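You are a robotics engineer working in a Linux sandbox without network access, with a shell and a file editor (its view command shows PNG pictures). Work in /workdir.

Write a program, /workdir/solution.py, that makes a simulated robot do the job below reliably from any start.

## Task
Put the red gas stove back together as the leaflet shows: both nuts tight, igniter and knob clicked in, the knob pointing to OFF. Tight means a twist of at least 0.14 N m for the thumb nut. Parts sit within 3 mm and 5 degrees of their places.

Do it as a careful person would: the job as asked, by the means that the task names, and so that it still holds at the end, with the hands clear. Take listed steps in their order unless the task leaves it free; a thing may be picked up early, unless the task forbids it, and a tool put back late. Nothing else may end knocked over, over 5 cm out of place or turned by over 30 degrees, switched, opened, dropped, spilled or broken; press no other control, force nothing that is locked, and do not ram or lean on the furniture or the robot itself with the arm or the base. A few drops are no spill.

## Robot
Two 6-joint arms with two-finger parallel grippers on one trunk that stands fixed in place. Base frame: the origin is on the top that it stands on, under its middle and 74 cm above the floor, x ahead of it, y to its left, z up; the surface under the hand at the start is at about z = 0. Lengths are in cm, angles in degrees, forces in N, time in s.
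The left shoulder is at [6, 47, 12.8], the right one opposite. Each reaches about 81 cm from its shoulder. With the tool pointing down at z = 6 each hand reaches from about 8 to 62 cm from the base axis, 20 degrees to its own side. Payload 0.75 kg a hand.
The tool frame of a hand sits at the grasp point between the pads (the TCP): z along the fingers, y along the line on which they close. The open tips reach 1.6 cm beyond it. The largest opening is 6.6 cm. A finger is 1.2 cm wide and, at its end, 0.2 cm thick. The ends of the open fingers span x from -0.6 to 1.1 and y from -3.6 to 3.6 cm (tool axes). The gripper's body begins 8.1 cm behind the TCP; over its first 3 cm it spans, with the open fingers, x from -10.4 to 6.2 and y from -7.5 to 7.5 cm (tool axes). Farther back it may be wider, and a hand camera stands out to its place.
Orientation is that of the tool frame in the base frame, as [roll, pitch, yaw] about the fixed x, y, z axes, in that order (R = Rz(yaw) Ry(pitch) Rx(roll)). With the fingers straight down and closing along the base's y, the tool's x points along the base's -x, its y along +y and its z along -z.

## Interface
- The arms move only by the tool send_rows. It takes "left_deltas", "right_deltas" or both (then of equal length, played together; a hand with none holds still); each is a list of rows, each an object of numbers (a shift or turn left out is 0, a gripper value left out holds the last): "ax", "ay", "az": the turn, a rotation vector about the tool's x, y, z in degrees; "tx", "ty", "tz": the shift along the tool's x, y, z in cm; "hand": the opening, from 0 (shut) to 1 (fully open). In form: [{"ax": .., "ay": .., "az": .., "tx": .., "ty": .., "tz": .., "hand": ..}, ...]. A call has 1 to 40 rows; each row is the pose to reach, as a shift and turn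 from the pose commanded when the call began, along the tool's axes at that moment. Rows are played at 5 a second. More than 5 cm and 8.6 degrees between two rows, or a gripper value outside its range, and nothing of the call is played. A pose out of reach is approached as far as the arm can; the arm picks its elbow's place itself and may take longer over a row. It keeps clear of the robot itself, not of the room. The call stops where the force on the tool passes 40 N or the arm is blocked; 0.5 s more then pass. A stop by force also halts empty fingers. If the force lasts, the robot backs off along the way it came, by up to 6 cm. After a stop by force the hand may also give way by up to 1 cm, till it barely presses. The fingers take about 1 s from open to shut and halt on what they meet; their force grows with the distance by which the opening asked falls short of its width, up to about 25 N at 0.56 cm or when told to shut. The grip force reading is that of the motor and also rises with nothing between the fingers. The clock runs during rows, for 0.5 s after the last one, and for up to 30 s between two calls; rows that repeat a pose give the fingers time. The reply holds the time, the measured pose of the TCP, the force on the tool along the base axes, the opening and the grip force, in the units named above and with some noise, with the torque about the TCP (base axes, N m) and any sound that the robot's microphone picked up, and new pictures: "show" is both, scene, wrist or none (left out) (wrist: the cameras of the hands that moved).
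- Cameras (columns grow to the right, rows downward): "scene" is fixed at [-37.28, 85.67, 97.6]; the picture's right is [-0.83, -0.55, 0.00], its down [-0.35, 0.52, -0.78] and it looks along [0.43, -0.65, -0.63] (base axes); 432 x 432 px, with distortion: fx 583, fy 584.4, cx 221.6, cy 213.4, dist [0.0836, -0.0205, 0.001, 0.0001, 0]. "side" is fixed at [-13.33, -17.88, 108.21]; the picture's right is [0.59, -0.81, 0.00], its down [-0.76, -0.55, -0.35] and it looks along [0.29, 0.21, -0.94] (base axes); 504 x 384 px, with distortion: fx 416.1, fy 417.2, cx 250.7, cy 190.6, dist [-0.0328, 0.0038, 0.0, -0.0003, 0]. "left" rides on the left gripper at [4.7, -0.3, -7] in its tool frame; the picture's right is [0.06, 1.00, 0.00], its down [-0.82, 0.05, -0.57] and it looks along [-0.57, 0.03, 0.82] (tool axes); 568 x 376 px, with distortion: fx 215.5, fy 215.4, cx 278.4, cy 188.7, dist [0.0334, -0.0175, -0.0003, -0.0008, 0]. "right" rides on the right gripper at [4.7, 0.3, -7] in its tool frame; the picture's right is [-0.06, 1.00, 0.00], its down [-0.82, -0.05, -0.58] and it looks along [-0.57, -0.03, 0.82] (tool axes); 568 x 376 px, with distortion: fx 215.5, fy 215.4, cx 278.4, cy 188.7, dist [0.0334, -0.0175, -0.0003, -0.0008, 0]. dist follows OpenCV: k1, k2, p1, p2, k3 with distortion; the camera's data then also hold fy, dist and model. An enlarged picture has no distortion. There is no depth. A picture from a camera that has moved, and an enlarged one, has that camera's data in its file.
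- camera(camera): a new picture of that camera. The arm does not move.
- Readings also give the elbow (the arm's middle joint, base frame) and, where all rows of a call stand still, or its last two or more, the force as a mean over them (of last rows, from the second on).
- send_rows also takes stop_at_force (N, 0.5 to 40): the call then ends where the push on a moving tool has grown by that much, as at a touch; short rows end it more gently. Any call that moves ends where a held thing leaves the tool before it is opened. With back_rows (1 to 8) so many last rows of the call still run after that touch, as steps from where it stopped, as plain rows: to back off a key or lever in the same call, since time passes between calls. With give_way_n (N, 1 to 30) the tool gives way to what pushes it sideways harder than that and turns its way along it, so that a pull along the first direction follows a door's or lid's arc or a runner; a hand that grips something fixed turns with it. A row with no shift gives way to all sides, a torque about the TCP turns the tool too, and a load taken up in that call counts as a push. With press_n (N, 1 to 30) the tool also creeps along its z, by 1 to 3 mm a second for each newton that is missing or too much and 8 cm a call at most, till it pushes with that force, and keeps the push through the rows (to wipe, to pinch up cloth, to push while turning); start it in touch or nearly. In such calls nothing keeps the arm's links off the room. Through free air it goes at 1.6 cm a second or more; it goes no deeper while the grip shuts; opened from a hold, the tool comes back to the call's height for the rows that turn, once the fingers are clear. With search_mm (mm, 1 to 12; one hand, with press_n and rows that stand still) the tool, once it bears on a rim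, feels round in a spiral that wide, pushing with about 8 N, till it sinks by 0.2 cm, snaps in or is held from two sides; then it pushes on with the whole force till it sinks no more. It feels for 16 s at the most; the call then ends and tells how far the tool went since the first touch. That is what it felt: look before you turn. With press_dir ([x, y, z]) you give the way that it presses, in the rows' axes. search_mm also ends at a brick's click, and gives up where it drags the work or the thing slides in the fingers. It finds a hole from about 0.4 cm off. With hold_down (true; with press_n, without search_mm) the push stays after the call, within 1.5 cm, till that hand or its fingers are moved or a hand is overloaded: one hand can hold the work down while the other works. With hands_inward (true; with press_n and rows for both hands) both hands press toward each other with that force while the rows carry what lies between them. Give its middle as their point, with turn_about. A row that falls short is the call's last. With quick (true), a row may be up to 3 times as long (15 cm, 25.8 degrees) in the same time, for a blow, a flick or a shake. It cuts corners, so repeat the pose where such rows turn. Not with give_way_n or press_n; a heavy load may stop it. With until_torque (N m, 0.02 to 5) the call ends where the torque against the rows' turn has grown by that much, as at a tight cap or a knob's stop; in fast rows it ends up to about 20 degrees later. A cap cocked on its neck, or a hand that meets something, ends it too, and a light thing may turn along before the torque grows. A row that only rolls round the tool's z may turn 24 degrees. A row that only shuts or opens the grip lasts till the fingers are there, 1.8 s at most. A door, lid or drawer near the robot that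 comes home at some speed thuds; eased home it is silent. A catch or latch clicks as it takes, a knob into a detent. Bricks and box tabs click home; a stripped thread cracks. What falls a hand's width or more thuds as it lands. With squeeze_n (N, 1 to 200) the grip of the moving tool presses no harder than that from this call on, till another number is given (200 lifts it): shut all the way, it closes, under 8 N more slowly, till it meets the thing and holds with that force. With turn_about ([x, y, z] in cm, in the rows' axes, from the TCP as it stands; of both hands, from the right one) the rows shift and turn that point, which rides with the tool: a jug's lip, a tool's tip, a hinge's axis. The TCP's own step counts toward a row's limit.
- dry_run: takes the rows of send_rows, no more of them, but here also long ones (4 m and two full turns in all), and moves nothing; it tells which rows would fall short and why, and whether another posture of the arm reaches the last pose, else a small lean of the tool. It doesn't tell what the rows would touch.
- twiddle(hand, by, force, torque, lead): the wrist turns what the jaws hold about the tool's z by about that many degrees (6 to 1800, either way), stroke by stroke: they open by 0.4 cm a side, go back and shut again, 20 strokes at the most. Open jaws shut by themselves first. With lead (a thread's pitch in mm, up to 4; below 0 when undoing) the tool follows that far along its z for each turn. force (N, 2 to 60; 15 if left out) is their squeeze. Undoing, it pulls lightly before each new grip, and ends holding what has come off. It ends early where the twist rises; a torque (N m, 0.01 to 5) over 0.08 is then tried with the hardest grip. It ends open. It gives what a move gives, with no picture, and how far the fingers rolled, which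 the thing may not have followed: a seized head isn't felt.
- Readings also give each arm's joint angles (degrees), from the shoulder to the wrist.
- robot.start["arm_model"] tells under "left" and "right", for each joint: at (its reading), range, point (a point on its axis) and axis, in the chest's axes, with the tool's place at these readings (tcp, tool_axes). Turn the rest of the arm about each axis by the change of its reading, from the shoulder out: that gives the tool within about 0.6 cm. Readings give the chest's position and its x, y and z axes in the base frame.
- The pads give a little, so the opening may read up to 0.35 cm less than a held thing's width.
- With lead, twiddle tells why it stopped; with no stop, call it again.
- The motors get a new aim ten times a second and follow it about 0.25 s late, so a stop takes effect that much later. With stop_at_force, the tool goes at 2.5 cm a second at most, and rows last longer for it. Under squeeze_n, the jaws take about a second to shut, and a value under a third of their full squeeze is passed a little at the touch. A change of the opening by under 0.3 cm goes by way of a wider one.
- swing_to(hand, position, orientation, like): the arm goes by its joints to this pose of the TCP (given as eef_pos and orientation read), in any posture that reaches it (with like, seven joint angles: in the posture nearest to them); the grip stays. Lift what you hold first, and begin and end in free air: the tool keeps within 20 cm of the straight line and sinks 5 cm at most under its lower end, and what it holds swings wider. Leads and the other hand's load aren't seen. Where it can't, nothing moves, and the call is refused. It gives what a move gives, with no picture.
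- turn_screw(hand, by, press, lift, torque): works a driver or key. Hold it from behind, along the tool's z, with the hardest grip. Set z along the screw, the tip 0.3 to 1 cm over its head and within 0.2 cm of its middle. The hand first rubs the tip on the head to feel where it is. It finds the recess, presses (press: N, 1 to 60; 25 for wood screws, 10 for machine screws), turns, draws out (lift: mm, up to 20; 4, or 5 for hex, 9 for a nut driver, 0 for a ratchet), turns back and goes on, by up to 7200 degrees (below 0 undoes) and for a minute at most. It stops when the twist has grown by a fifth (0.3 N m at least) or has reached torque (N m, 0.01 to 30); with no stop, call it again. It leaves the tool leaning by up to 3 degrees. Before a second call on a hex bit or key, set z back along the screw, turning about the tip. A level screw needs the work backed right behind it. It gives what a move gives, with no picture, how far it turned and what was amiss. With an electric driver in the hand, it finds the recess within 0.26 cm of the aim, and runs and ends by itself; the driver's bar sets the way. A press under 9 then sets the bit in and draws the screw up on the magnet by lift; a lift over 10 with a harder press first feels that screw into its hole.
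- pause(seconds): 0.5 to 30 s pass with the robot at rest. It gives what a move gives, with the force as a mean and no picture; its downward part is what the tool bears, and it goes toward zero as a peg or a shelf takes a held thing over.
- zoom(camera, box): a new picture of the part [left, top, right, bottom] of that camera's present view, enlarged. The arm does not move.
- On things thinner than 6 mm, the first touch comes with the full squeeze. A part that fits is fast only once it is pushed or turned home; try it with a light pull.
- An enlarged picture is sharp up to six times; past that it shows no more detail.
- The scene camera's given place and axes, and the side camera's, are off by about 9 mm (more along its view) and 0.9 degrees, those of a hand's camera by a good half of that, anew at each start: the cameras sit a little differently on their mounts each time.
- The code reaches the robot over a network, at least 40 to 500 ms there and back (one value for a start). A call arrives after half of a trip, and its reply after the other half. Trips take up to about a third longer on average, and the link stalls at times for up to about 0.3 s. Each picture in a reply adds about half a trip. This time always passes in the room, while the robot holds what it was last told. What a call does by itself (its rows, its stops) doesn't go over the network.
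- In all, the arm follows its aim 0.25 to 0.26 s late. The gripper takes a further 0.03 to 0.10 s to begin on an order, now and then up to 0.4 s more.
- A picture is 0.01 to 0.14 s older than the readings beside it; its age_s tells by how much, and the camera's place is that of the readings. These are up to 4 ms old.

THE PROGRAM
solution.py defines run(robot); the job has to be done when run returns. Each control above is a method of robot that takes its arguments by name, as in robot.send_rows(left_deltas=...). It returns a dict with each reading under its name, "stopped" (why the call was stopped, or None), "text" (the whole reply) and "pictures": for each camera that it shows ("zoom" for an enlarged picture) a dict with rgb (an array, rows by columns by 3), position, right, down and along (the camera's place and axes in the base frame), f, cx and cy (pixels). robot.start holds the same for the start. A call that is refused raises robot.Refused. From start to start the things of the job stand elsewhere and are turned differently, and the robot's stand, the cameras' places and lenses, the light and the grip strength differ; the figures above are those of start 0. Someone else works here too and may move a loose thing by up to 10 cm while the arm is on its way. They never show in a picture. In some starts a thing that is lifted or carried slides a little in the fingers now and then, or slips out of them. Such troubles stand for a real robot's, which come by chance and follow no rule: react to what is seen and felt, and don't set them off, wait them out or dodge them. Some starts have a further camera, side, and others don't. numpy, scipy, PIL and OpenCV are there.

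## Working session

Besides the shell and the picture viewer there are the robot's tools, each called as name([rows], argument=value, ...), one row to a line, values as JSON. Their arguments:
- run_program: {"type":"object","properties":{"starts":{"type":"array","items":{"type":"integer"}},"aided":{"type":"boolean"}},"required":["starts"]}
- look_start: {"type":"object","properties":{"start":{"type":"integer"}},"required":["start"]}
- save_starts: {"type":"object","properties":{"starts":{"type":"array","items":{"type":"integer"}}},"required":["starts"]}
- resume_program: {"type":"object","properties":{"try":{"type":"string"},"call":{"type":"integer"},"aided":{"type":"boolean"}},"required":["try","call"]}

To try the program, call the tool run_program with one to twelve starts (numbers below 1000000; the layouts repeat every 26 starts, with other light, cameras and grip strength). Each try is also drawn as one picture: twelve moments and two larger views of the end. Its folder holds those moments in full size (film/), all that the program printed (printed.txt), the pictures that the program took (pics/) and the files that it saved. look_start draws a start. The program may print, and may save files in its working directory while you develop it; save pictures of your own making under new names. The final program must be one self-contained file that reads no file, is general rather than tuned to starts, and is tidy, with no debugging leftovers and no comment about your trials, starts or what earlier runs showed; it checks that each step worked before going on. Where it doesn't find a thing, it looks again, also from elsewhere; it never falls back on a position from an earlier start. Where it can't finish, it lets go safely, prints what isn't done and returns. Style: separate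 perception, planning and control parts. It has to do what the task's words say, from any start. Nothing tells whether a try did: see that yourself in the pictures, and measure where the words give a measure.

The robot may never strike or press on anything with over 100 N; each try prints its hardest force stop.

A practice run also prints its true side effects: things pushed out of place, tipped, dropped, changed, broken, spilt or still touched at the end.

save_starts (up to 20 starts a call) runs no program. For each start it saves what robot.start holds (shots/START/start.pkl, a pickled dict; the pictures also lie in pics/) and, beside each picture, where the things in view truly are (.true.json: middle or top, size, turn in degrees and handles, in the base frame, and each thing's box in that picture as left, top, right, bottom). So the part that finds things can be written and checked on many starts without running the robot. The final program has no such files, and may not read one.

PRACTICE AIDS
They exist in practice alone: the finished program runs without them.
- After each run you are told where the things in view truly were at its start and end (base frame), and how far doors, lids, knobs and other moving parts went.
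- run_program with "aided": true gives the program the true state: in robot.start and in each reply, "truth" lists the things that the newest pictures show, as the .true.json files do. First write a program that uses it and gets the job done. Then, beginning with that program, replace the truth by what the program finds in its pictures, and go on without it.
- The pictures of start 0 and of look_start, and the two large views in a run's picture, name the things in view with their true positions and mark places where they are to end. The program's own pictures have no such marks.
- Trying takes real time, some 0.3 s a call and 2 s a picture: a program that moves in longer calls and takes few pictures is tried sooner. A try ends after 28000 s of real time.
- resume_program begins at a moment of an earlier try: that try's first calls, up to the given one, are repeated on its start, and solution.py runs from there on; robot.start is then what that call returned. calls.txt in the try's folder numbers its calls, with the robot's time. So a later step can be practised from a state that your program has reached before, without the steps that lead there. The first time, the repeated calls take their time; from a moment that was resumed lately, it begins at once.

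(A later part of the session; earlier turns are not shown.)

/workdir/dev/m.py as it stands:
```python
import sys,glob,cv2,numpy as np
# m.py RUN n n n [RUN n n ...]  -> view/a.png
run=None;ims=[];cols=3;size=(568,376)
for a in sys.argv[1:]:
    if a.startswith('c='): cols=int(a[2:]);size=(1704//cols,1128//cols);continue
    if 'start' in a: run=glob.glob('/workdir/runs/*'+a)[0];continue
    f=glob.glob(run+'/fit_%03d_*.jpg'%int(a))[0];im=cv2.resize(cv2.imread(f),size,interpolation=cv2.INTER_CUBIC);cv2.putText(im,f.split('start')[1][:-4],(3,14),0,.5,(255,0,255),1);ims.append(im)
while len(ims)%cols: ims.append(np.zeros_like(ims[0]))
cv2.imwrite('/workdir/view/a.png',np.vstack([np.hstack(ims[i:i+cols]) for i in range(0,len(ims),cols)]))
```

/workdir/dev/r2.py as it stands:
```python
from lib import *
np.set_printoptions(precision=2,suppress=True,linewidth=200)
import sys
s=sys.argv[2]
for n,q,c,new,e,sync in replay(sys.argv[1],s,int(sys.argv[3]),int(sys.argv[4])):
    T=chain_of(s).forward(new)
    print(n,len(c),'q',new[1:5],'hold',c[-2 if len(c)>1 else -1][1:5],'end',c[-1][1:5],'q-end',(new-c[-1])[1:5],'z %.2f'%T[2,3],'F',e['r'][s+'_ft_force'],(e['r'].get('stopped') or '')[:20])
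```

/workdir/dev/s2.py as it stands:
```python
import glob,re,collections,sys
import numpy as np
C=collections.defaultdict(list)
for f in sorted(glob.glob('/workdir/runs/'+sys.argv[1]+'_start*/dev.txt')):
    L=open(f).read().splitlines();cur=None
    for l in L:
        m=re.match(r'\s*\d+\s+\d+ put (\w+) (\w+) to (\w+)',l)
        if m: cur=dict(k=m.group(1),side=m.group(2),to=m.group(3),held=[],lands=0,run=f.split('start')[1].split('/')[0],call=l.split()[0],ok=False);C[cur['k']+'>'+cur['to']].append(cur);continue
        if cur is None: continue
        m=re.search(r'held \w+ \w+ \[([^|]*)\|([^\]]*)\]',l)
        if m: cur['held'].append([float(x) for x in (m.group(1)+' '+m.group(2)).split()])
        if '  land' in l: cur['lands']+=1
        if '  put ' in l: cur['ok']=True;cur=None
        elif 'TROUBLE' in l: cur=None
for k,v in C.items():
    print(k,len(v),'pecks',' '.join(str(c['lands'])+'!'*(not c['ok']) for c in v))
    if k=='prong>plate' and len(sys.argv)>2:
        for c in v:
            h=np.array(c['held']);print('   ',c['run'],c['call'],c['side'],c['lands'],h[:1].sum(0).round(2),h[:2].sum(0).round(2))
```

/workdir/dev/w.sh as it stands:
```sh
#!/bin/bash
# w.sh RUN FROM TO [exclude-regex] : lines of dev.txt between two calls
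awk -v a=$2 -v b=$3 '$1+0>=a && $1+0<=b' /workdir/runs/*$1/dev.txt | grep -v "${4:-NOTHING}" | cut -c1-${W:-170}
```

View /workdir/view/a.png

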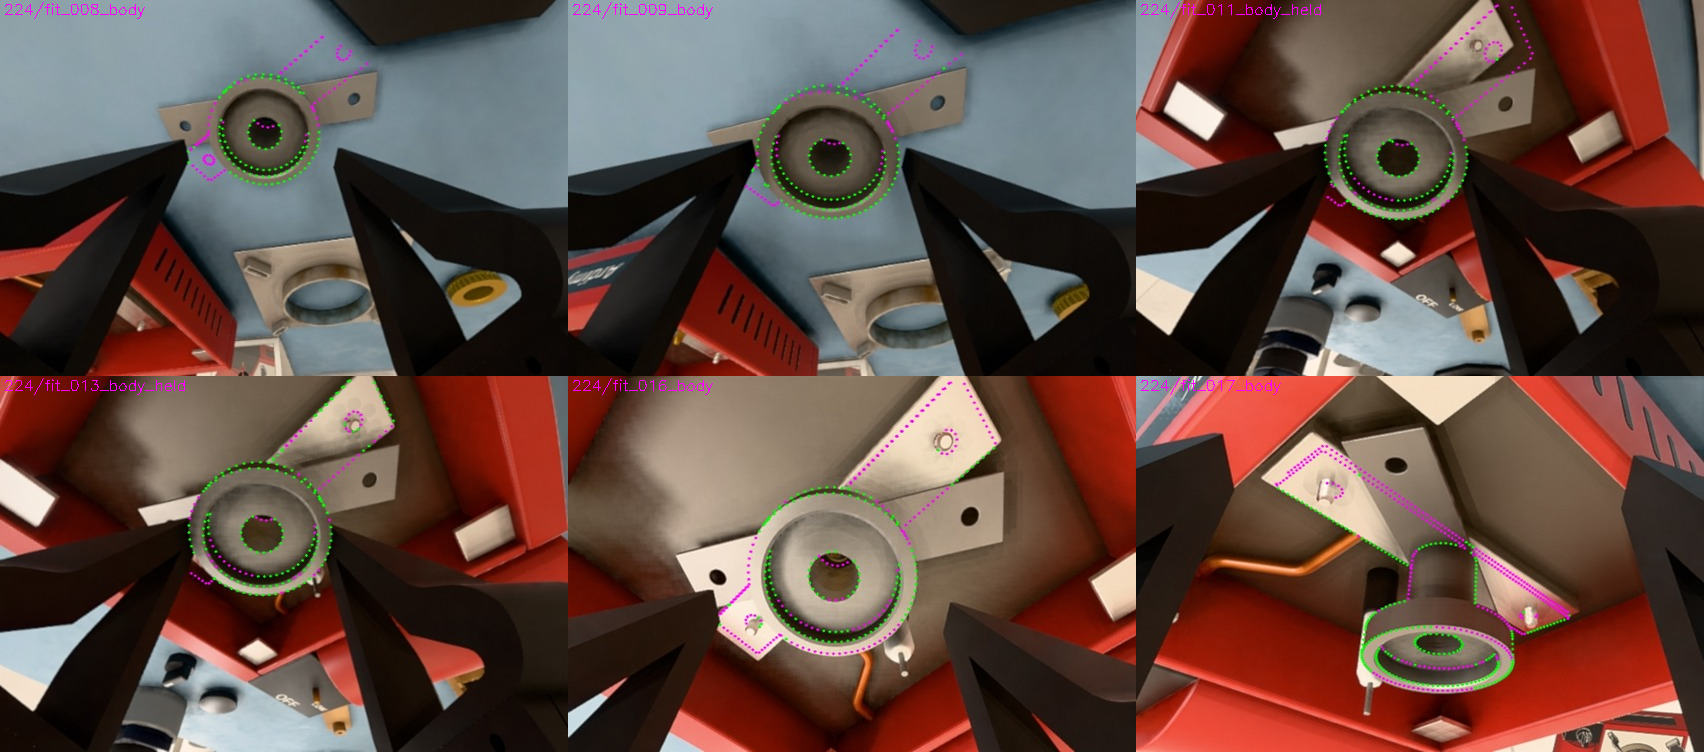

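```bash
cd /workdir; python3 dev/s2.py '026_*' | cut -c1-200; a=$(grep -m1 "put plate" runs/026_start222/dev.txt | awk '{print $1}'); W=150 dev/w.sh 026_start222 $a $((a+130)) "  fit\|settle" | head -70
```

```text
 277   743   lift plate width 0.27
 277   743 put plate left to stove
 278   749   held plate True [0.00 -0.01 0.02|0.7 -0.0 -0.4]
 279   752   held plate True [-0.00 -0.00 -0.01|0.0 0.0 0.1]
 282   759   land [-0.07 -0.01 0.14]
 284   763   sink [-0.07 -0.02 0.43][3.5, -13.6, 9.3]
 285   765   press 5 z 6.36 
 287   767   held plate True [-0.00 0.00 -0.00|-0.1 -1.8 0.1]
 290   778   land [-0.07 -0.00 0.18]
 292   782   sink [-0.04 -0.09 0.48][1.5, -6.7, 4.4]
 293   784   press 5 z 6.41 
 295   787   held plate True [-0.01 -0.00 0.00|-0.0 -1.5 0.0]
 299   796   land [0.04 -0.03 0.44]
 301   800   sink [0.04 -0.16 0.73][3.4, -11.8, 6.3]
 302   802   press 5 z 6.67 
 304   804   held plate True [-0.01 -0.00 -0.01|0.0 0.5 -0.2]
 307   811   land [-0.19 -0.05 0.27]
 309   814   sink [-0.20 -0.06 0.42][1.2, -2.9, 2.6]
 310   816   press 5 z 6.39 
 312   819   held plate True [-0.02 -0.00 0.00|0.0 -1.7 -0.1]
 316   826   land [-0.02 -0.03 0.09]
 318   830   sink [-0.01 0.03 0.39][-1.0, 5.5, -2.3]
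 319   832   press 5 z 6.38 
 321   835   held plate True [-0.01 -0.00 0.00|0.0 -0.2 -0.1]
 322   838   land [0.01 -0.06 0.39]
 325   843   sink [0.04 -0.09 0.51][-4.4, 18.6, -5.9]
 326   845   press 5 z 6.23 
 328   848   held plate True [-0.01 0.00 -0.01|-0.3 -0.6 -0.2]
 330   852   land [-0.03 -0.11 0.61]
 332   856   sink [0.01 -0.29 0.90][-3.9, 15.7, -5.2]
 333   858   press 5 z 6.64 
 335   861   held plate True [0.00 -0.00 -0.01|-0.0 0.8 -0.0]
 342   873   land [-0.01 -0.01 0.26]
 344   877   sink [0.07 -0.13 0.56][3.9, -13.7, 8.8]
 345   879   press 5 z 6.52 
 346   880 TROUBLE Trouble the drip plate does not go into its place 
 346   880 empty_hand plate TRUE [ 0.4 -0.1  7.6] foot 6.0 yaw -89 tilt 3 (mine [ 0.4 -0.1  7.5] y180 t0)
 347   882 put plate left to table [33. 24.] t0
 348   890   held plate True [-0.01 0.00 -0.01|0.2 -1.4 0.0]
 349   892   held plate True [-0.00 -0.00 -0.00|0.0 0.0 -0.0]
 351   896   land [-0.00 0.02 -0.00]
 351   896   sink [-0.00 0.02 -0.00][0.6, 1.0, -2.9]
 351   896   put [] lean 6
 353   900   release plate True [-0.02 -0.01 0.00|0.0 0.0 -0.1] TRUE [ 8.3 28.7  1. ] foot 0.0 yaw -94 tilt 0 (mine [ 8.4 28.8  0.9] y176 t0)
 353   900   empty_hand True
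 353   900 reach_for plate left lean 0 cost 0.5 to stove
 358   910   reach_for True
 360   914   lift plate width 0.21
 360   914 put plate left to stove
 361   921   held plate True [0.02 0.04 -0.02|-0.5 -0.3 1.7]
 362   926   held plate True [-0.01 0.01 0.00|0.0 0.0 0.1]
 369   938   land [0.02 -0.05 -0.10]
 371   941   sink [0.07 -0.15 0.18][5.0, -8.4, 3.6]
 372   943   press 5 z 6.21 
 372   943   put [] lean 1
 376   957   misfit plate 0.36 2.5
 376   957   release plate False [0.25 -0.12 0.33|-1.9 2.0 89.7] TRUE [ 0.1 -0.1  7.3] foot 6.0 yaw -91 tilt 2 (mine [ 0.3 -0.1  7.3] y90 t2)
 376   957 reach_for plate right lean 2 cost 0.5 to stove
 381   986   reach_for True
 383   990   lift plate width 0.23
 383   990 put plate right to stove
 384   992   held plate True [0.02 -0.01 -0.01|0.5 -0.6 -1.7]
 385   995   held plate True [-0.00 -0.00 0.01|-0.1 -0.0 -0.1]
 387  1000   land [0.01 -0.06 -0.06]
 389  1003   sink [0.05 0.01 0.20][0.1, -0.2, 0.3]
 390  1005   press 5 z 6.07 
 390  1005   put [] lean 1
 394  1015   misfit plate 0.18 1.0
 394  1015   release plate True [-0.00 -0.00 0.00|0.0 0.0 -89.8] TRUE [0.2 0.  7. ] foot 6.0 yaw -90 tilt 0 (mine [0. 0. 7.] y-90 t1)
 394  1015 reach_for ring left lean 0 cost 0.7 to body
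```

```bash
cd /workdir; cat dev/s2.py; W=150 dev/w.sh 026_start222 268 300 | head -40; grep -o "fit [0-9]* plate" runs/026_start222/dev.txt | tr '\n' ' ' | cut -c1-400; cd dev;  python3 r2.py 026_start222 left 278 293 | cut -c1-220
```

```text
import glob,re,collections,sys
import numpy as np
C=collections.defaultdict(list)
for f in sorted(glob.glob('/workdir/runs/'+sys.argv[1]+'_start*/dev.txt')):
    L=open(f).read().splitlines();cur=None
    for l in L:
        m=re.match(r'\s*\d+\s+\d+ put (\w+) (\w+) to (\w+)',l)
        if m: cur=dict(k=m.group(1),side=m.group(2),to=m.group(3),held=[],lands=0,run=f.split('start')[1].split('/')[0],call=l.split()[0],ok=False);C[cur['k']+'>'+cur['to']].append(cur);continue
        if cur is None: continue
        m=re.search(r'held \w+ \w+ \[([^|]*)\|([^\]]*)\]',l)
        if m: cur['held'].append([float(x) for x in (m.group(1)+' '+m.group(2)).split()])
        if '  land' in l: cur['lands']+=1
        if '  put ' in l: cur['ok']=True;cur=None
        elif 'TROUBLE' in l: cur=None
for k,v in C.items():
    print(k,len(v),'pecks',' '.join(str(c['lands'])+'!'*(not c['ok']) for c in v))
    if k=='prong>plate' and len(sys.argv)>2:
        for c in v:
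            h=np.array(c['held']);print('   ',c['run'],c['call'],c['side'],c['lands'],h[:1].sum(0).round(2),h[:2].sum(0).round(2))
 269   714   fit 71 stove  0.74/667 [0.06 0.01 0.08|0.2 0.2 -0.3] z 0.11
 270   714   fit 73 nut x2 0.73/483 [-0.01 -0.06 -0.03|-2.1 -0.5 0.0] z 2.87
 270   714   misfit nut 0.05 2.1
 270   714   release nut True [0.00 0.00 -0.50|-0.0 0.0 125.2] TRUE [0.1 5.8 3.7] foot 2.9 yaw -142 tilt 0 (mine [-0.   5.8  3.7] y125 t0)
 270   714 reach_for plate left lean 0 cost 0.6 to stove
 273   736   fit 74 plate  0.81/223 [0.16 0.01 0.15|0.0 -0.2 -0.2] z 0.15
 274   739   settle [0.06 -0.03 0.06]
 275   739   fit 75 plate  0.75/209 [0.02 0.04 0.01|-0.0 -0.2 -0.0] z 0.16
 275   739   reach_for True
 277   743   lift plate width 0.27
 277   743 put plate left to stove
 278   749   fit 76 stove  0.75/256 [0.05 -0.04 -0.05|0.4 0.3 0.7] z 0.07
 278   749   fit 77 plate  0.68/180 [-0.03 0.03 -0.09|-0.2 0.7 0.4] z 10.19
 278   749   held plate True [0.00 -0.01 0.02|0.7 -0.0 -0.4]
 279   752   fit 78 stove  0.77/309 [0.10 -0.01 -0.04|0.5 -0.1 0.1] z 0.03
 279   752   fit 79 plate  0.67/180 [-0.00 -0.01 0.01|0.0 0.0 -0.1] z 6.68
 279   752   held plate True [-0.00 -0.00 -0.01|0.0 0.0 0.1]
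 280   756   settle [-0.05 0.15 -0.04]
 282   759   land [-0.07 -0.01 0.14]
 284   763   sink [-0.07 -0.02 0.43][3.5, -13.6, 9.3]
 285   765   press 5 z 6.36 
 287   767   fit 80 stove  0.74/321 [-0.00 -0.00 -0.01|0.5 0.0 -0.0] z 0.02
 287   767   fit 81 plate  0.65/182 [0.02 -0.05 0.01|-1.7 -0.5 -0.1] z 6.69
 287   767   held plate True [-0.00 0.00 -0.00|-0.1 -1.8 0.1]
 288   775   settle [-0.15 0.06 -0.19]
 290   778   land [-0.07 -0.00 0.18]
 292   782   sink [-0.04 -0.09 0.48][1.5, -6.7, 4.4]
 293   784   press 5 z 6.41 
 295   787   fit 82 stove  0.76/295 [0.03 -0.02 0.01|0.5 -0.2 -0.0] z 0.03
 295   787   fit 83 plate  0.67/183 [0.01 -0.04 -0.00|-1.4 -0.4 -0.1] z 6.81
 295   787   held plate True [-0.01 -0.00 0.00|-0.0 -1.5 0.0]
 296   791   settle [-0.07 -0.02 -0.19]
 299   796   land [0.04 -0.03 0.44]
fit 74 plate fit 75 plate fit 77 plate fit 79 plate fit 81 plate fit 83 plate fit 85 plate fit 87 plate fit 89 plate fit 91 plate fit 93 plate fit 94 plate fit 95 plate fit 96 plate fit 97 plate fit 98 plate fit 100 plate fit 102 plate fit 106 plate fit 108 plate fit 110 plate fit 111 plate fit 113 plate fit 115 plate fit 119 plate fit 144 plate fit 147 plate fit 157 plate fit 160 plate fit 170 pl
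278 19 q [58.09 25.65  2.57 97.24] hold [56.99 24.62  2.68 97.25] end [56.99 24.62  2.68 97.25] q-end [ 1.1   1.03 -0.11 -0.01] z 12.27 F [-1.3, 7.0, -2.1] 
279 8 q [59.04 30.71  3.16 91.6 ] hold [58.55 30.58  3.54 91.51] end [57.05 30.22  3.41 91.8 ] q-end [ 1.99  0.49 -0.25 -0.2 ] z 8.71 F [2.6, -6.4, -1.3] 
280 4 q [59.02 30.24  3.55 92.22] hold [55.73 29.69  4.04 92.1 ] end [57.2  30.02  3.88 91.83] q-end [ 1.82  0.22 -0.33  0.39] z 8.99 F [-1.1, 5.9, -4.3] 
281 4 q [59.01 30.32  3.53 91.45] hold [57.25 29.94  3.8  91.42] end [57.25 29.94  3.6  91.64] q-end [ 1.76  0.38 -0.07 -0.19] z 8.95 F [0.2, -3.5, -0.8] 
282 8 q [59.32 30.74  3.45 91.23] hold [59.53 30.02  3.53 91.49] end [58.05 30.02  3.53 91.49] q-end [ 1.27  0.72 -0.09 -0.27] z 8.43 F [-0.1, -0.8, 0.2] 
283 6 q [58.77 31.75  3.43 90.35] hold [57.89 31.86  3.45 89.95] end [57.56 31.54  3.45 90.15] q-end [ 1.21  0.21 -0.02  0.2 ] z 8.43 F [-1.7, 8.7, -2.5] 
284 6 q [58.09 33.05  3.42 89.24] hold [57.56 32.84  3.44 89.1 ] end [57.04 32.52  3.44 89.29] q-end [ 1.05  0.52 -0.02 -0.05] z 8.42 F [3.5, -13.6, 9.3] 
285 6 q [58.12 33.    3.02 89.27] hold [58.4  33.44  1.84 89.26] end [57.8  33.07  3.42 89.29] q-end [ 0.31 -0.06 -0.4  -0.02] z 8.41 F [-2.2, 9.1, 1.9] 
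286 3 q [58.16 32.47  3.03 90.05] hold [55.91 31.64  3.02 90.26] end [56.35 31.96  3.02 90.07] q-end [ 1.81  0.51  0.01 -0.01] z 8.65 F [-3.0, 10.4, -5.9] 
287 3 q [59.44 30.07  3.76 92.26] hold [58.67 29.72  4.14 91.98] end [57.19 30.03  3.93 91.79] q-end [ 2.25  0.04 -0.16  0.47] z 8.67 F [-1.5, 8.5, -5.5] 
288 4 q [61.84 25.28  3.42 96.16] hold [61.11 24.99  3.46 95.85] end [59.67 25.27  3.69 95.72] q-end [ 2.16  0.02 -0.27  0.45] z 8.82 F [-0.9, 1.7, -3.6] 
289 4 q [61.75 25.65  3.81 95.48] hold [59.95 25.04  4.01 95.61] end [59.95 25.04  3.81 95.69] q-end [ 1.8   0.6  -0.   -0.21] z 8.72 F [1.8, -10.7, -0.2] 
290 8 q [61.77 26.18  3.71 95.13] hold [61.88 25.41  3.85 95.44] end [60.48 25.41  3.85 95.44] q-end [ 1.3   0.77 -0.15 -0.31] z 8.42 F [3.1, -14.1, 5.4] 
291 6 q [61.16 27.34  3.69 94.19] hold [59.16 27.54  3.75 93.77] end [59.8  27.29  3.76 93.82] q-end [ 1.35  0.04 -0.06  0.38] z 8.42 F [-2.4, 8.9, -3.2] 
292 6 q [60.56 28.45  3.77 93.07] hold [58.86 28.64  3.74 92.87] end [59.22 28.39  3.74 92.91] q-end [1.34 0.06 0.03 0.16] z 8.42 F [1.5, -6.7, 4.4] 
293 6 q [60.28 28.98  3.37 92.63] hold [60.67 28.84  2.2  92.95] end [60.07 28.47  3.82 93.03] q-end [ 0.21  0.51 -0.45 -0.4 ] z 8.41 F [2.8, -8.8, 8.7] 
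```

```bash
cd /workdir; python3 dev/s2.py '026' | cut -c1-260; python3 dev/s2.py '02[24]' | grep plate\>stove; python3 dev/m.py 026_start222 76 77 78 79 80 81
```

```text
igniter>stove 12 pecks 1 1 1 1 1 1 1 1 1! 1 1 1
body>stove 12 pecks 1 1 1 1 1 1 1 1 1 1 1 1
nut>stove 25 pecks 1 1 1 1 1 1 1 1 1 1 1 1 1 1 1 1 1 1 1 1 1 1 0! 1 1
plate>stove 15 pecks 8! 1 1 1 1 1 2 1 2 1 1 0! 1 1 1
plate>table 1 pecks 1
ring>body 12 pecks 1 1 1 1 1 1 1 1 1 1 1 1
cap>ring 12 pecks 1 1 5 1 1 1 1 1 1 1 1 1
prong>plate 65 pecks 1 1 1 1 1 1 2 1 1 1 1 1 1 1 1 1 1 1 1 1 1 1 1 1 1 1 1 1 1 1 1 1 1 1 1 1 1 1 1 1 1 1 1 1 1 1 1 1 1 1 1 1 1 1 1 1 1 1 1 2 1 1 1 1 1
knob>stove 12 pecks 1! 1 1 2! 1 1 1 1! 1 2! 1 1
nut>table 14 pecks 0! 0! 1 1 1 1 1 1 1 1 1 1 1 1
knob>table 1 pecks 1
plate>stove 19 pecks 2 1 1 1 1 1 1 4 8! 2 8! 6 1 1 1 1 1 1 1
```

View /workdir/view/a.png

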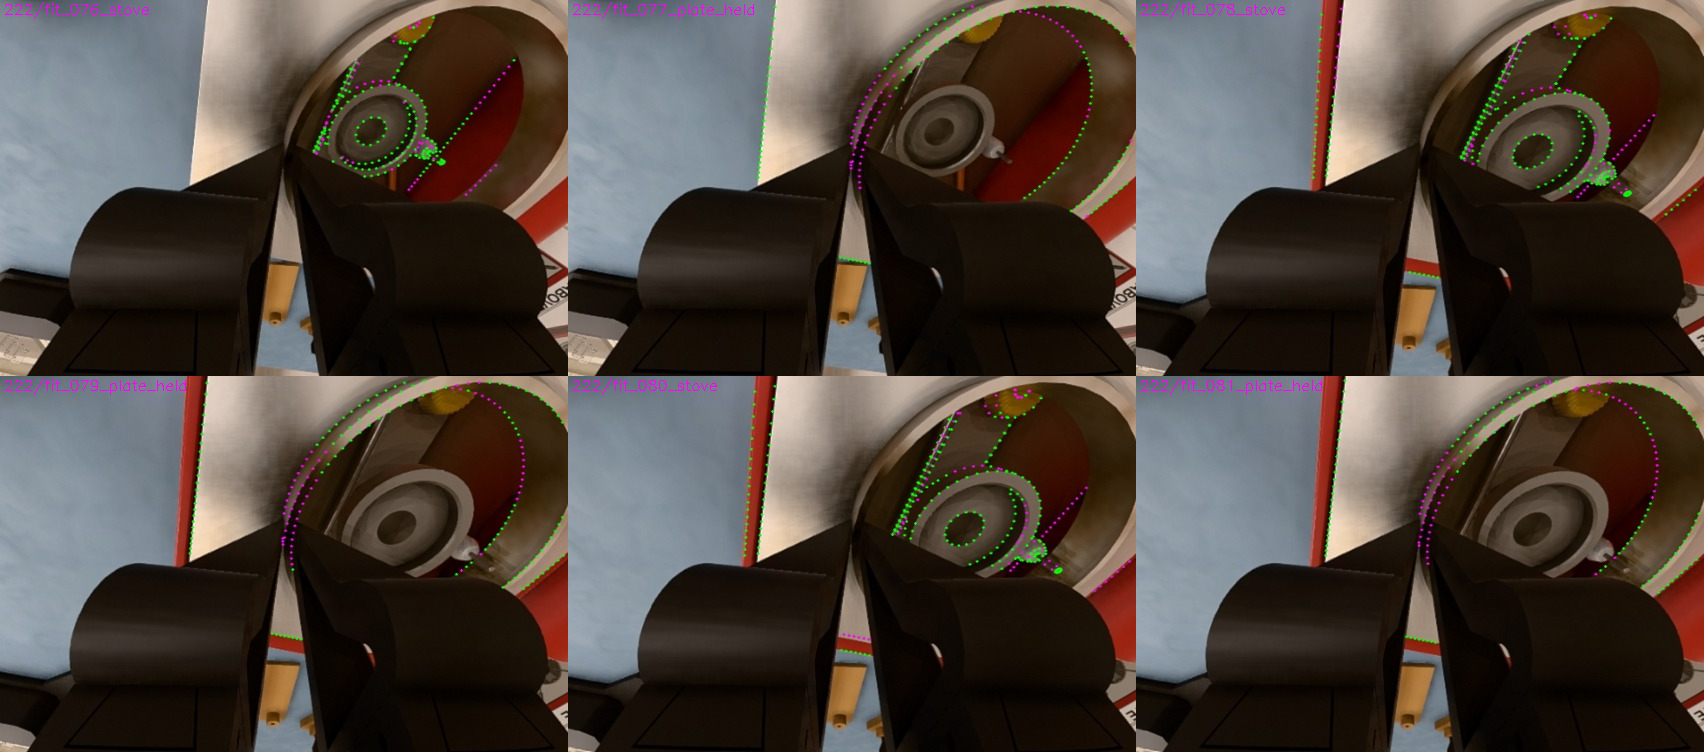

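```bash
cd /workdir && ls && wc -l src/*.py && cat src/45_sight.py
```

```text
__pycache__
dev
exp
mk.sh
pics
runs
shots
solution.py
src
src_ctx10
src_ctx6
src_ctx7
src_ctx8
src_ctx9
start0
view
   144 src/00_head.py
   205 src/10_solids.py
   314 src/20_models.py
   172 src/30_edges.py
   169 src/35_find.py
    67 src/40_calibration.py
   185 src/45_sight.py
    46 src/50_chain.py
   305 src/60_plans.py
   243 src/70_arm.py
   438 src/80_skills.py
    50 src/90_job.py
  2338 total


# ======================================================================================
# Perception: keeping the scene up to date
# ======================================================================================

TABLE_TOP = (28, 0), (44, 72)  # middle and half size of where things may be


class Sight:
    """Finds things in views and keeps their poses in step with what the views show."""

    def __init__(self, scene):
        self.scene = scene
        self.refuted = []  # (kind, pose) of what a closer look did not bear out

    def whole(self, thing):
        """The solids of a thing with all that rides on it, and the other bodies."""
        riders = [other for other in self.scene.things if other.rides_on(thing)]
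        solids = thing.kind.solids + [solid.moved(inverse(thing.frame) @ rider.frame)
                                      for rider in riders for solid in rider.kind.solids]
        return solids, self.scene.obstacles(thing, *riders)

    def levels(self, views, thing, middle, half):
        """Yields (chart, height, paints) for the table and, for a thing that may tumble, the ledges on it."""
        yield Chart(views, self.whole(thing)[1], middle, half, 1.0 if thing.kind.size > 30 else 0.5), 0.0, ['table']
        for owner in self.scene.things if thing.kind.lying else ():
            reach = owner.kind.size / 2
            if owner.kind.ledge and (np.abs(owner.middle[:2] - middle) < np.add(half, reach)).all():
                family = [other for other in self.scene.things if other.root is owner.root]
                chart = Chart(views, self.scene.obstacles(thing, *family), owner.middle[:2], (reach, reach), 0.5)
                height, paint = owner.kind.ledge
                yield chart, owner.frame[2, 3] + height, ['floor' if owner.root.kind is CASE else 'table', paint]

    def yaws(self, thing, period):
        """The turns worth trying: the leaflet faces the robot, and the stove, once found, is not turned round."""
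        if thing.kind is LEAFLET:
            return -10, 0, 10
        if thing.kind is CASE and thing in self.scene.things:
            return yaw_of(thing.frame) + np.arange(-40, 41, 10)
        return np.arange(0, period or 1, 10 if thing.kind.size > 5 else 30)

    def rivals(self, views, thing, middle, half):
        """(quality, pose) of the likeliest places of a thing on this part of the table, the best first."""
        kind, (solids, others), found = thing.kind, self.whole(thing), []
        rests = [np.eye(4)] if kind.stands else kind.lying
        for (chart, height, paints), rest in itertools.product(self.levels(views, thing, middle, half), rests):
            period = kind.period if kind.stands else 360
            for place in chart.candidates(solids, raised(rest, height), self.yaws(thing, period), period, 4, paints):
                if self.credit(kind, place, others):
                    quality, frame = verify(views, solids, place, others, 16 if kind.size > 30 else 6)
                    frame = slid(place, raised(frame, place[2, 3] - frame[2, 3]))
                    allowance = (1.5 if kind is NUT else 1.0) * (0.9 if height else 1.0)
                    found.append((quality * allowance * self.credit(kind, frame, others), frame))
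        return sorted(found, key=itemgetter(0), reverse=True)

    def credit(self, kind, frame, others):
        """How credible a place is: not in the air or in something else, and hardly where the thing was missed."""
        middle, foot = apply(frame, kind.middle), apply(frame, kind.skin)[:, 2].min()
        room = min(0.6, 0.8 * (middle[2] - foot))
        if kind.size < 30 and (least_gap(middle[None], others, room) < room
                               or least_gap(np.array([[*middle[:2], foot - 0.1]]), others, 0.1) > 0):
            return 0.0
        return 0.5 ** self.misses(kind, middle)

    def misses(self, kind, middle):
        return sum(other is kind and distance(apply(place, kind.middle), middle) < 1.5 for other, place in self.refuted)

    def search(self, views, thing, middle=TABLE_TOP[0], half=TABLE_TOP[1], least=0.28):
        """Looks for a thing on the table; tells whether it is there."""
        for quality, frame in self.rivals(views, thing, middle, half)[:1]:
            if quality >= least:
                thing.put(frame)
                return True
        return False

    def relocate(self, views, thing, middle, half):
        """Looks for a thing in its holder and on the table; gives what is still missing, it or its holder, or None."""
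        missing = thing.root
        if (thing is not missing or missing.kind is CASE) and self.track_root(views[-1], missing):
            if thing is missing or self.track_astray(views[-2:], thing):
                return None
            missing = thing
        return None if self.search(views, missing, middle, np.full(2, half + missing.kind.size), 0.33) else missing

    def fit(self, views, thing, pivot, spread, moves=(np.eye(4),), reach=10.0):
        """Fits a thing from these changes of its pose; they and the spread are given along the axes of the pivot."""
        solids, others = self.whole(thing)
        start = thing.frame
        starts = [pivot @ move @ inverse(pivot) @ start for move in moves]
        if thing.kind is NUT and all(view.enlarged for view in views):
            solids, starts = KNURLED, [frame @ turn(z=angle) for frame in starts for angle in (0, 4, 8)]
        fit = best_fit(views, solids, starts, spread, others, reach, pivot=inverse(start) @ pivot)
        if not thing.kind.period:
            fit.frame = fit.frame @ turn(z=-rotation_vector(inverse(start) @ fit.frame)[2])
        return fit

    def track(self, view, thing, across, height, tilt, yaw, least=0.4, step=0.0, reach=10.0):
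        """Moves a resting thing to where the view shows it, given these doubts; tells whether it is there."""
        moves, pivot = around(np.eye(4), step)[:9 if step else 1], pose(apply(thing.frame, thing.kind.middle * UP))
        fit = self.fit([view], thing, pivot, (across, across, height, tilt, tilt, yaw), moves, reach)
        if fit.support < least or fit.points < 12:
            return False
        thing.put(fit.frame if thing.kind is CASE else slid(thing.frame, fit.frame), thing.holder)
        return True

    def track_root(self, view, thing):
        """Corrects the pose of a thing that is on the table; tells whether it is there.

        A round thing needs less support than one with straight edges, and so does one that keeps turning up there.
        """
        if thing.kind is not CASE:
            least = (0.5 if thing.kind.period else 0.36) * 0.8 ** min(self.misses(thing.kind, thing.middle), 2)
            return self.track(view, thing, 0.6, 0.15, 0.3, 8, step=0.6, least=least)
        before = thing.local
        thing.put(levelled(before))
        found = self.track(view, thing, 0.4, 0.2, 0.5, 1, reach=12, step=0.5, least=0.45)
        if not found:
            thing.put(before)
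        return found

    def track_rider(self, view, thing):
        """Corrects the pose of a thing that rests on another; tells whether it is there."""
        return self.track(view, thing, 0.1, 0.1, 0.3, 2, reach=4)

    def track_astray(self, views, thing):
        """Looks for a thing that may have come to rest beside or askew in its seat; tells whether it is there."""
        moves = [raised(move, height) for height in (0.2, 1.0) for move in around(np.eye(4), 0.7)]
        if thing.kind is PRONG:
            moves += [shift(z=1) @ turn(y=pitch) for pitch in (-20, 20, 45)]
        pivot = thing.frame @ shift(z=thing.kind.middle[2])
        fit = self.fit(views, thing, pivot, (0.5, 0.5, 0.4, 8, 8, 8), moves, views[-1].focal[0] / 25)
        if fit.support < 0.5 or fit.points < 12:
            return False
        thing.put(fit.frame, thing.holder)
        return True

    def track_held(self, view, thing):
        """Corrects the pose of a thing in the hand, where it can slide and turn between the pads.

        A prong lies flat between them and is seen edge on, which shows too little for a wide search.
        """
        pivot = thing.holder.frame @ pose(thing.grip.pad)
        spread = (0.08, 0.02, 0.06, 0.2, 1.5, 0.5) if thing.kind is PRONG else (0.1, 0.06, 0.1, 1.0, 2.0, 2.0)
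        fit = self.fit([view], thing, pivot, spread)
        for step, pitch, reach in ((0.3, 8, 16), (0.6, 15, 30)):
            if fit.support < 0.5 and thing.kind is not PRONG:
                moves = [shift(x * step, 0, z * step) for x in (0, -1, 1) for z in (0, 1.4, -1)]
                wide = self.fit([view], thing, pivot, (step, 0.06, step, 1.5, pitch, 2.0), moves, reach)
                fit = wide if wide.support > fit.support + 0.08 else fit
        if fit.support >= 0.3:
            thing.put(fit.frame, thing.holder)
        return fit.support >= 0.3

    def misfit(self, views, thing):
        """How far, across the lines of sight, and by how many degrees a resting thing is seen to be from its pose."""
        reach = max(view.focal[0] for view in views) / 40 + 4
        fit = self.fit(views, thing, pose(thing.middle), (0.25, 0.25, 0.25, 3, 3, 3), reach=reach)
        if fit.support < 0.4:
            return np.inf, np.inf
        sightlines = unit([thing.middle - view.frame[:3, 3] for view in views])
        offsets = np.cross(apply(fit.frame, thing.kind.middle) - thing.middle, sightlines)
        return np.linalg.norm(offsets, axis=1).max(), angle_between(fit.frame, thing.frame)

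    def read_pointer(self, view, knob):
        """Turns the knob's pose by half a turn if its white mark is at the other end."""
        marks = [[(end * x, 0, 2.84) for x in np.linspace(0.5, 1.3, 9)] for end in (1, -1)]
        ahead, behind = view.colours(view.project(apply(knob.frame, marks))).mean((1, 2))
        if behind > ahead:
            knob.local = knob.local @ turn(z=180)

    def read_nut(self, top, side, nut):
        """Finds out where and how a loose nut rests, from enlarged views; tells whether it is there."""
        rays = [view.rays(brass_spot(view, nut.middle, 1.6)) for view in (top, side)]
        place = crossing([view.frame[:3, 3] for view in (top, side)], rays)
        likeness, rated = nut_likeness(top, place) + nut_likeness(side, place), []
        for number in (0, 1, 2 + likeness[2:].argmax()):
            start = pose(place - apply(NUT_RESTS[number], KNURL)) @ NUT_RESTS[number]
            fit = fit_pose([top, side], NUT.solids, start, (0.3, 0.3, 0.3, 6, 6, 6), self.scene.obstacles(nut),
                           top.focal[0] / 40, inverse(start) @ pose(place))
            rated.append((fit.support + likeness[number], slid(start, fit.frame)))
        quality, frame = max(rated, key=itemgetter(0))
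        if quality > 1.55:
            nut.put(frame)
        return quality > 1.55
```

```bash
cd /workdir && cat src/70_arm.py
```

```text
# ======================================================================================
# Control: one arm
# ======================================================================================

class Arm:
    """Moves one hand to true poses, allowing for its calibration and for the friction in its joints."""

    STIFFNESS = np.radians([43.0, 265.0, 227.0, 10.0, 37.0, 10.4])  # N m per degree
    ROW_SHIFT, ROW_TURN = 4.6, 8.0

    def __init__(self, robot, side):
        self.robot, self.side, self.sign = robot, side, 1 if side == 'left' else -1
        self.nominal, self.chain = (Chain(robot.start['arm_model'][side], np.array(robot.start['chest position']))
                                    for _ in range(2))
        self.offsets = np.zeros(6)
        self.learnt = np.zeros((2, 6))
        self.sounds = []
        self.table = None
        self.note(robot.start)
        self.mount = inverse(self.read) @ View(robot.start['pictures'][side]).frame
        self.command = self.joints.copy()
        self.adrift = False  # whether the command is only roughly known
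        self.mishaps = []    # poses of the tool at which something went wrong

    def note(self, reply):
        axes = Rotation.from_euler('xyz', reply[self.side + '_orientation'], degrees=True).as_matrix()
        self.read = pose(reply[self.side + '_eef_pos'], axes)
        self.joints = self.nominal.solve(self.read)
        self.opening = reply[self.side + '_width']
        self.sounds += [line for line in reply['text'].splitlines() if line.startswith('heard')]
        self.reply = reply

    @property
    def frame(self):
        """The true pose of the tool."""
        return self.chain.forward(self.joints + self.offsets)

    def holds(self, grip):
        return abs(self.opening - grip.width) < min(0.27, 0.7 * grip.width)

    def rebase(self, change):
        """Shifts the arm's idea of where it stands, and turns it about the vertical."""
        self.chain.shoulder = apply(change, self.chain.shoulder)
        self.offsets[0] += yaw_of(change)

    def solve(self, tool):
        """The joint readings at which the tool truly has this pose."""
        return self.chain.solve(tool) - self.offsets

    def slopes(self, point):
        return self.chain.slopes(self.joints + self.offsets, point)

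    def error(self, goal, point):
        """Where a point of the tool is, less where it would be at the goal."""
        return apply(self.frame, point) - apply(goal, point)

    # ---- friction ----

    def lags(self, joints):
        """How far each joint comes to rest from its command, after moving up (row 0) or down (row 1)."""
        lean = np.sin(np.radians(joints[1]))
        return self.learnt + [[-0.15, 0.05 + 0.35 * lean, -0.1, -0.08, -0.25, -0.12],
                              [0.15, max(1.25 + 1.9 * lean, 0.2), 0.8, 0.08, 0.25, 0.12]]

    def aim(self, joints, motion):
        """The command that brings the joints here in the course of this motion."""
        up, down = self.lags(joints)
        share = np.clip(motion / 0.04, -1, 1)
        return joints - (up + down) / 2 - share * (up - down) / 2

    def learn(self, goal, motion):
        moved = np.flatnonzero(np.abs(motion) >= 0.04)
        self.learnt[(motion[moved] < 0).astype(int), moved] += 0.25 * np.clip((self.joints - goal)[moved], -0.6, 0.6)
        self.learnt = np.clip(self.learnt, -1.5, 1.5)

    # ---- calls ----

    def rows_to(self, start, end):
        """Joint commands from start to end, as many as the limits of a row ask for."""
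        for count in itertools.count(1):
            steps = np.linspace(start, end, count + 1)
            frames = [self.nominal.forward(step) for step in steps]
            moves = np.array([to_vector(inverse(a) @ b) for a, b in zip(frames, frames[1:])])
            if (np.linalg.norm(moves.reshape(-1, 2, 3), axis=2) <= (self.ROW_SHIFT, self.ROW_TURN)).all():
                return list(steps[1:])

    def call(self, control, **arguments):
        try:
            self.note(control(**arguments))
        except self.robot.Refused as refusal:
            raise Trouble(f'the {self.side} arm refuses: {refusal}') from refusal

    def play(self, moves, end, opening=None, **options):
        """Sends poses, given in the frame of the commanded one, as rows; end is the last one as a joint command."""
        rows = [dict(zip(('tx', 'ty', 'tz', 'ax', 'ay', 'az'), map(float, to_vector(move)))) for move in moves]
        if opening is not None:
            rows = [dict(row, hand=float(np.clip(opening / FULL_OPENING, 0, 1))) for row in rows]
        self.call(self.robot.send_rows, **{self.side + '_deltas': rows}, **options)
        self.command, stop = end, self.reply['stopped'] or ''
        if stop or 'out of reach' in self.reply['text']:
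            self.command, self.adrift = self.joints.copy(), True
        if 'force on the tool' in stop:
            raise Bump(f'the {self.side} hand has met something')
        if stop and 'torque grew' not in stop and ('held thing left' not in stop or opening is None):
            raise Trouble(stop.split(';')[0])

    def send(self, commands, **options):
        """Plays joint commands. After a stop, a swing on the spot first makes the command a known one again."""
        if self.adrift:
            with suppress(Trouble):
                self.swing(self.aim(self.joints, np.zeros(6)))
        steps = [step for a, b in zip([self.command, *commands], commands) for step in self.rows_to(a, b)]
        for first in range(0, len(steps), 40):
            back, part = inverse(self.nominal.forward(self.command)), steps[first:first + 40]
            self.play([back @ self.nominal.forward(step) for step in part], part[-1], **options)

    def swing(self, joints):
        """Goes by the joints to an absolute command; rows count from there on."""
        tool = self.nominal.forward(joints)
        angles = Rotation.from_matrix(tool[:3, :3]).as_euler('xyz', degrees=True)
        self.call(self.robot.swing_to, hand=self.side, position=tool[:3, 3].tolist(), orientation=angles.tolist(),
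                  like=[0, 0, 0, 90, 0, 90, 0])
        self.command, self.adrift = np.array(joints, float), bool(self.reply['stopped'])

    # ---- motions ----

    def follow(self, path, free=True, hold=1, **options):
        """Runs through joint readings, then eases the command so that nothing creeps on."""
        path = [self.joints, *path]
        commands = [self.aim(b, b - a) for a, b in zip(path, path[1:])]
        motion = path[-1] - path[-2]
        if len(path) > 2:
            commands.insert(0, self.aim(path[0], path[1] - path[0]))
        self.send(commands + commands[-1:] * hold + [self.aim(path[-1], 0 * motion)], **options)
        if free and not self.adrift:
            self.learn(path[-1], motion)

    def line(self, start, end, step):
        """Joint readings along a straight line, about step cm apart."""
        move = to_vector(inverse(start) @ end)
        count = int(max(np.linalg.norm(move[:3]) / step, np.linalg.norm(move[3:]) / 7)) + 1
        return [self.solve(drawn_in(self, blend(start, end, n / count), 12)) for n in range(1, count + 1)]

    def move(self, goal, step=1.0, **options):
        self.follow(self.line(self.frame, goal, step), **options)

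    def rise(self, height, step=0.6, **options):
        self.move(raised(self.frame, height), step, free=False, **options)

    def nudged(self, point, move, which):
        """Joint readings that shift a point of the tool as nearly by move as the chosen joints can."""
        result = self.joints.copy()
        result[which] += np.linalg.lstsq(self.slopes(point)[:len(move), which], move, rcond=None)[0]
        return result

    def settle(self, goal, point, within, heights, tries=5):
        """Corrects the pose till the point is that near its goal across, and between these heights over it.

        Small errors are taken out by the wrist alone, which sticks least.
        """
        for _ in range(tries):
            error = self.error(goal, point)
            aside, askew = np.hypot(*error[:2]), angle_between(goal, self.frame)
            if askew > 1.5 or aside > 0.35 or not heights[0] < error[2] < heights[1]:
                self.follow([self.solve(goal)], hold=2)
            elif aside > within:
                self.follow([self.nudged(point, -error[:2], [3, 4])], hold=2)
            else:
                return

    def land(self, goal, point, within=0.05):
        """From just over the goal, lowers the point onto it by the shoulder alone, which drifts least."""
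        for tries_left in range(5, -1, -1):
            error, slope = self.error(goal, point), self.slopes(point)[:, 1]
            miss = error[:2] - slope[:2] * error[2] / slope[2]
            if np.hypot(*miss) < within * (1.75 - 0.15 * tries_left) or not tries_left:
                break
            self.follow([self.nudged(point, -miss, [3, 4])], hold=2)
        drop = np.eye(6)[1] * (max(error[2], 0) + 0.12) / -slope[2]
        self.follow([self.joints + drop * share for share in (0.25, 0.5, 0.7, 0.87, 1)], free=False)

    def give(self, point):
        """The turn of each joint, in degrees, that one newton of downward push at this point takes."""
        return -self.slopes(point)[2] / 100 / np.radians(1) / self.STIFFNESS

    def sink(self, goal, point):
        """Lowers the point in gentle steps till it is at the goal's height or is held up; tells how high it is then."""
        longest = np.clip(-8 * self.slopes(point)[2] @ self.give(point), 0.3, 0.7)
        height, stalls = self.error(goal, point)[2], 0
        while height > 0.04 and stalls < 2:
            step = min(height + 0.15, longest)
            self.move(raised(self.frame, -step), 0.25, free=False)
            before, height = height, self.error(goal, point)[2]
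            stalls += before - height < 0.3 * step
        return height

    def press(self, force, point):
        """Bears down with about this force for a moment."""
        base, push = self.aim(self.joints, np.array([0, 1, 1, 0, 0, 0])), force * self.give(point)
        self.send([base + share * push for share in (0.3, 0.65, 1, 1, 1)] + [base])

    def feel_round(self):
        """Bears down and lets the held thing feel its way into its guide."""
        with suppress(Trouble):
            self.play([np.eye(4)] * 3, self.command, press_n=10, search_mm=5, press_dir=(-self.read[2, :3]).tolist())
        self.command, self.adrift = self.joints.copy(), True

    def set_fingers(self, opening):
        self.play([np.eye(4)] * 2, self.command, opening)

    def roll(self, angle, opening, **options):
        """Sets the fingers, then rolls the wrist alone; tells whether the twist has stopped it."""
        moves = [turn(z=part) for part in (*np.linspace(0, angle, max(int(abs(angle) / 23.8), 2) + 2), angle)]
        self.play(moves, self.command + angle * np.eye(6)[5], opening, **options)
        return 'torque grew' in (self.reply['stopped'] or '')

    # ---- camera ----

    def view(self, picture, joints=None, opening=None):
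        """A picture as a view, taken here and now or else at these readings."""
        tool = self.frame if joints is None else self.chain.forward(joints + self.offsets)
        return View(picture, tool @ self.mount, [(finger_solids(opening or self.opening), tool)], self.table)

    def look(self):
        """The picture that came with the last move, else a new one."""
        if self.side not in (self.reply.get('pictures') or ()):
            self.reply = dict(self.reply, pictures=self.robot.camera(camera=self.side)['pictures'])
        return self.view(self.reply['pictures'][self.side])

    def zoom(self, points):
        """An enlarged view of these points and their surroundings."""
        whole = self.view(self.robot.start['pictures'][self.side])
        pixels = np.clip(whole.project(points), 0, whole.size)
        low, high = pixels.min(0), pixels.max(0)
        share = np.clip(((high - low + 30) / whole.size).max() * 1.15, 1 / 4.5, 1)
        if share > 0.7:
            return self.look()
        half = share * whole.size / 2
        middle = np.clip((low + high) / 2, half, whole.size - half)
        window = [int(value) for value in np.r_[middle - half, middle + half]]
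        return self.view(self.robot.zoom(camera=self.side, box=window)['pictures']['zoom'])
```

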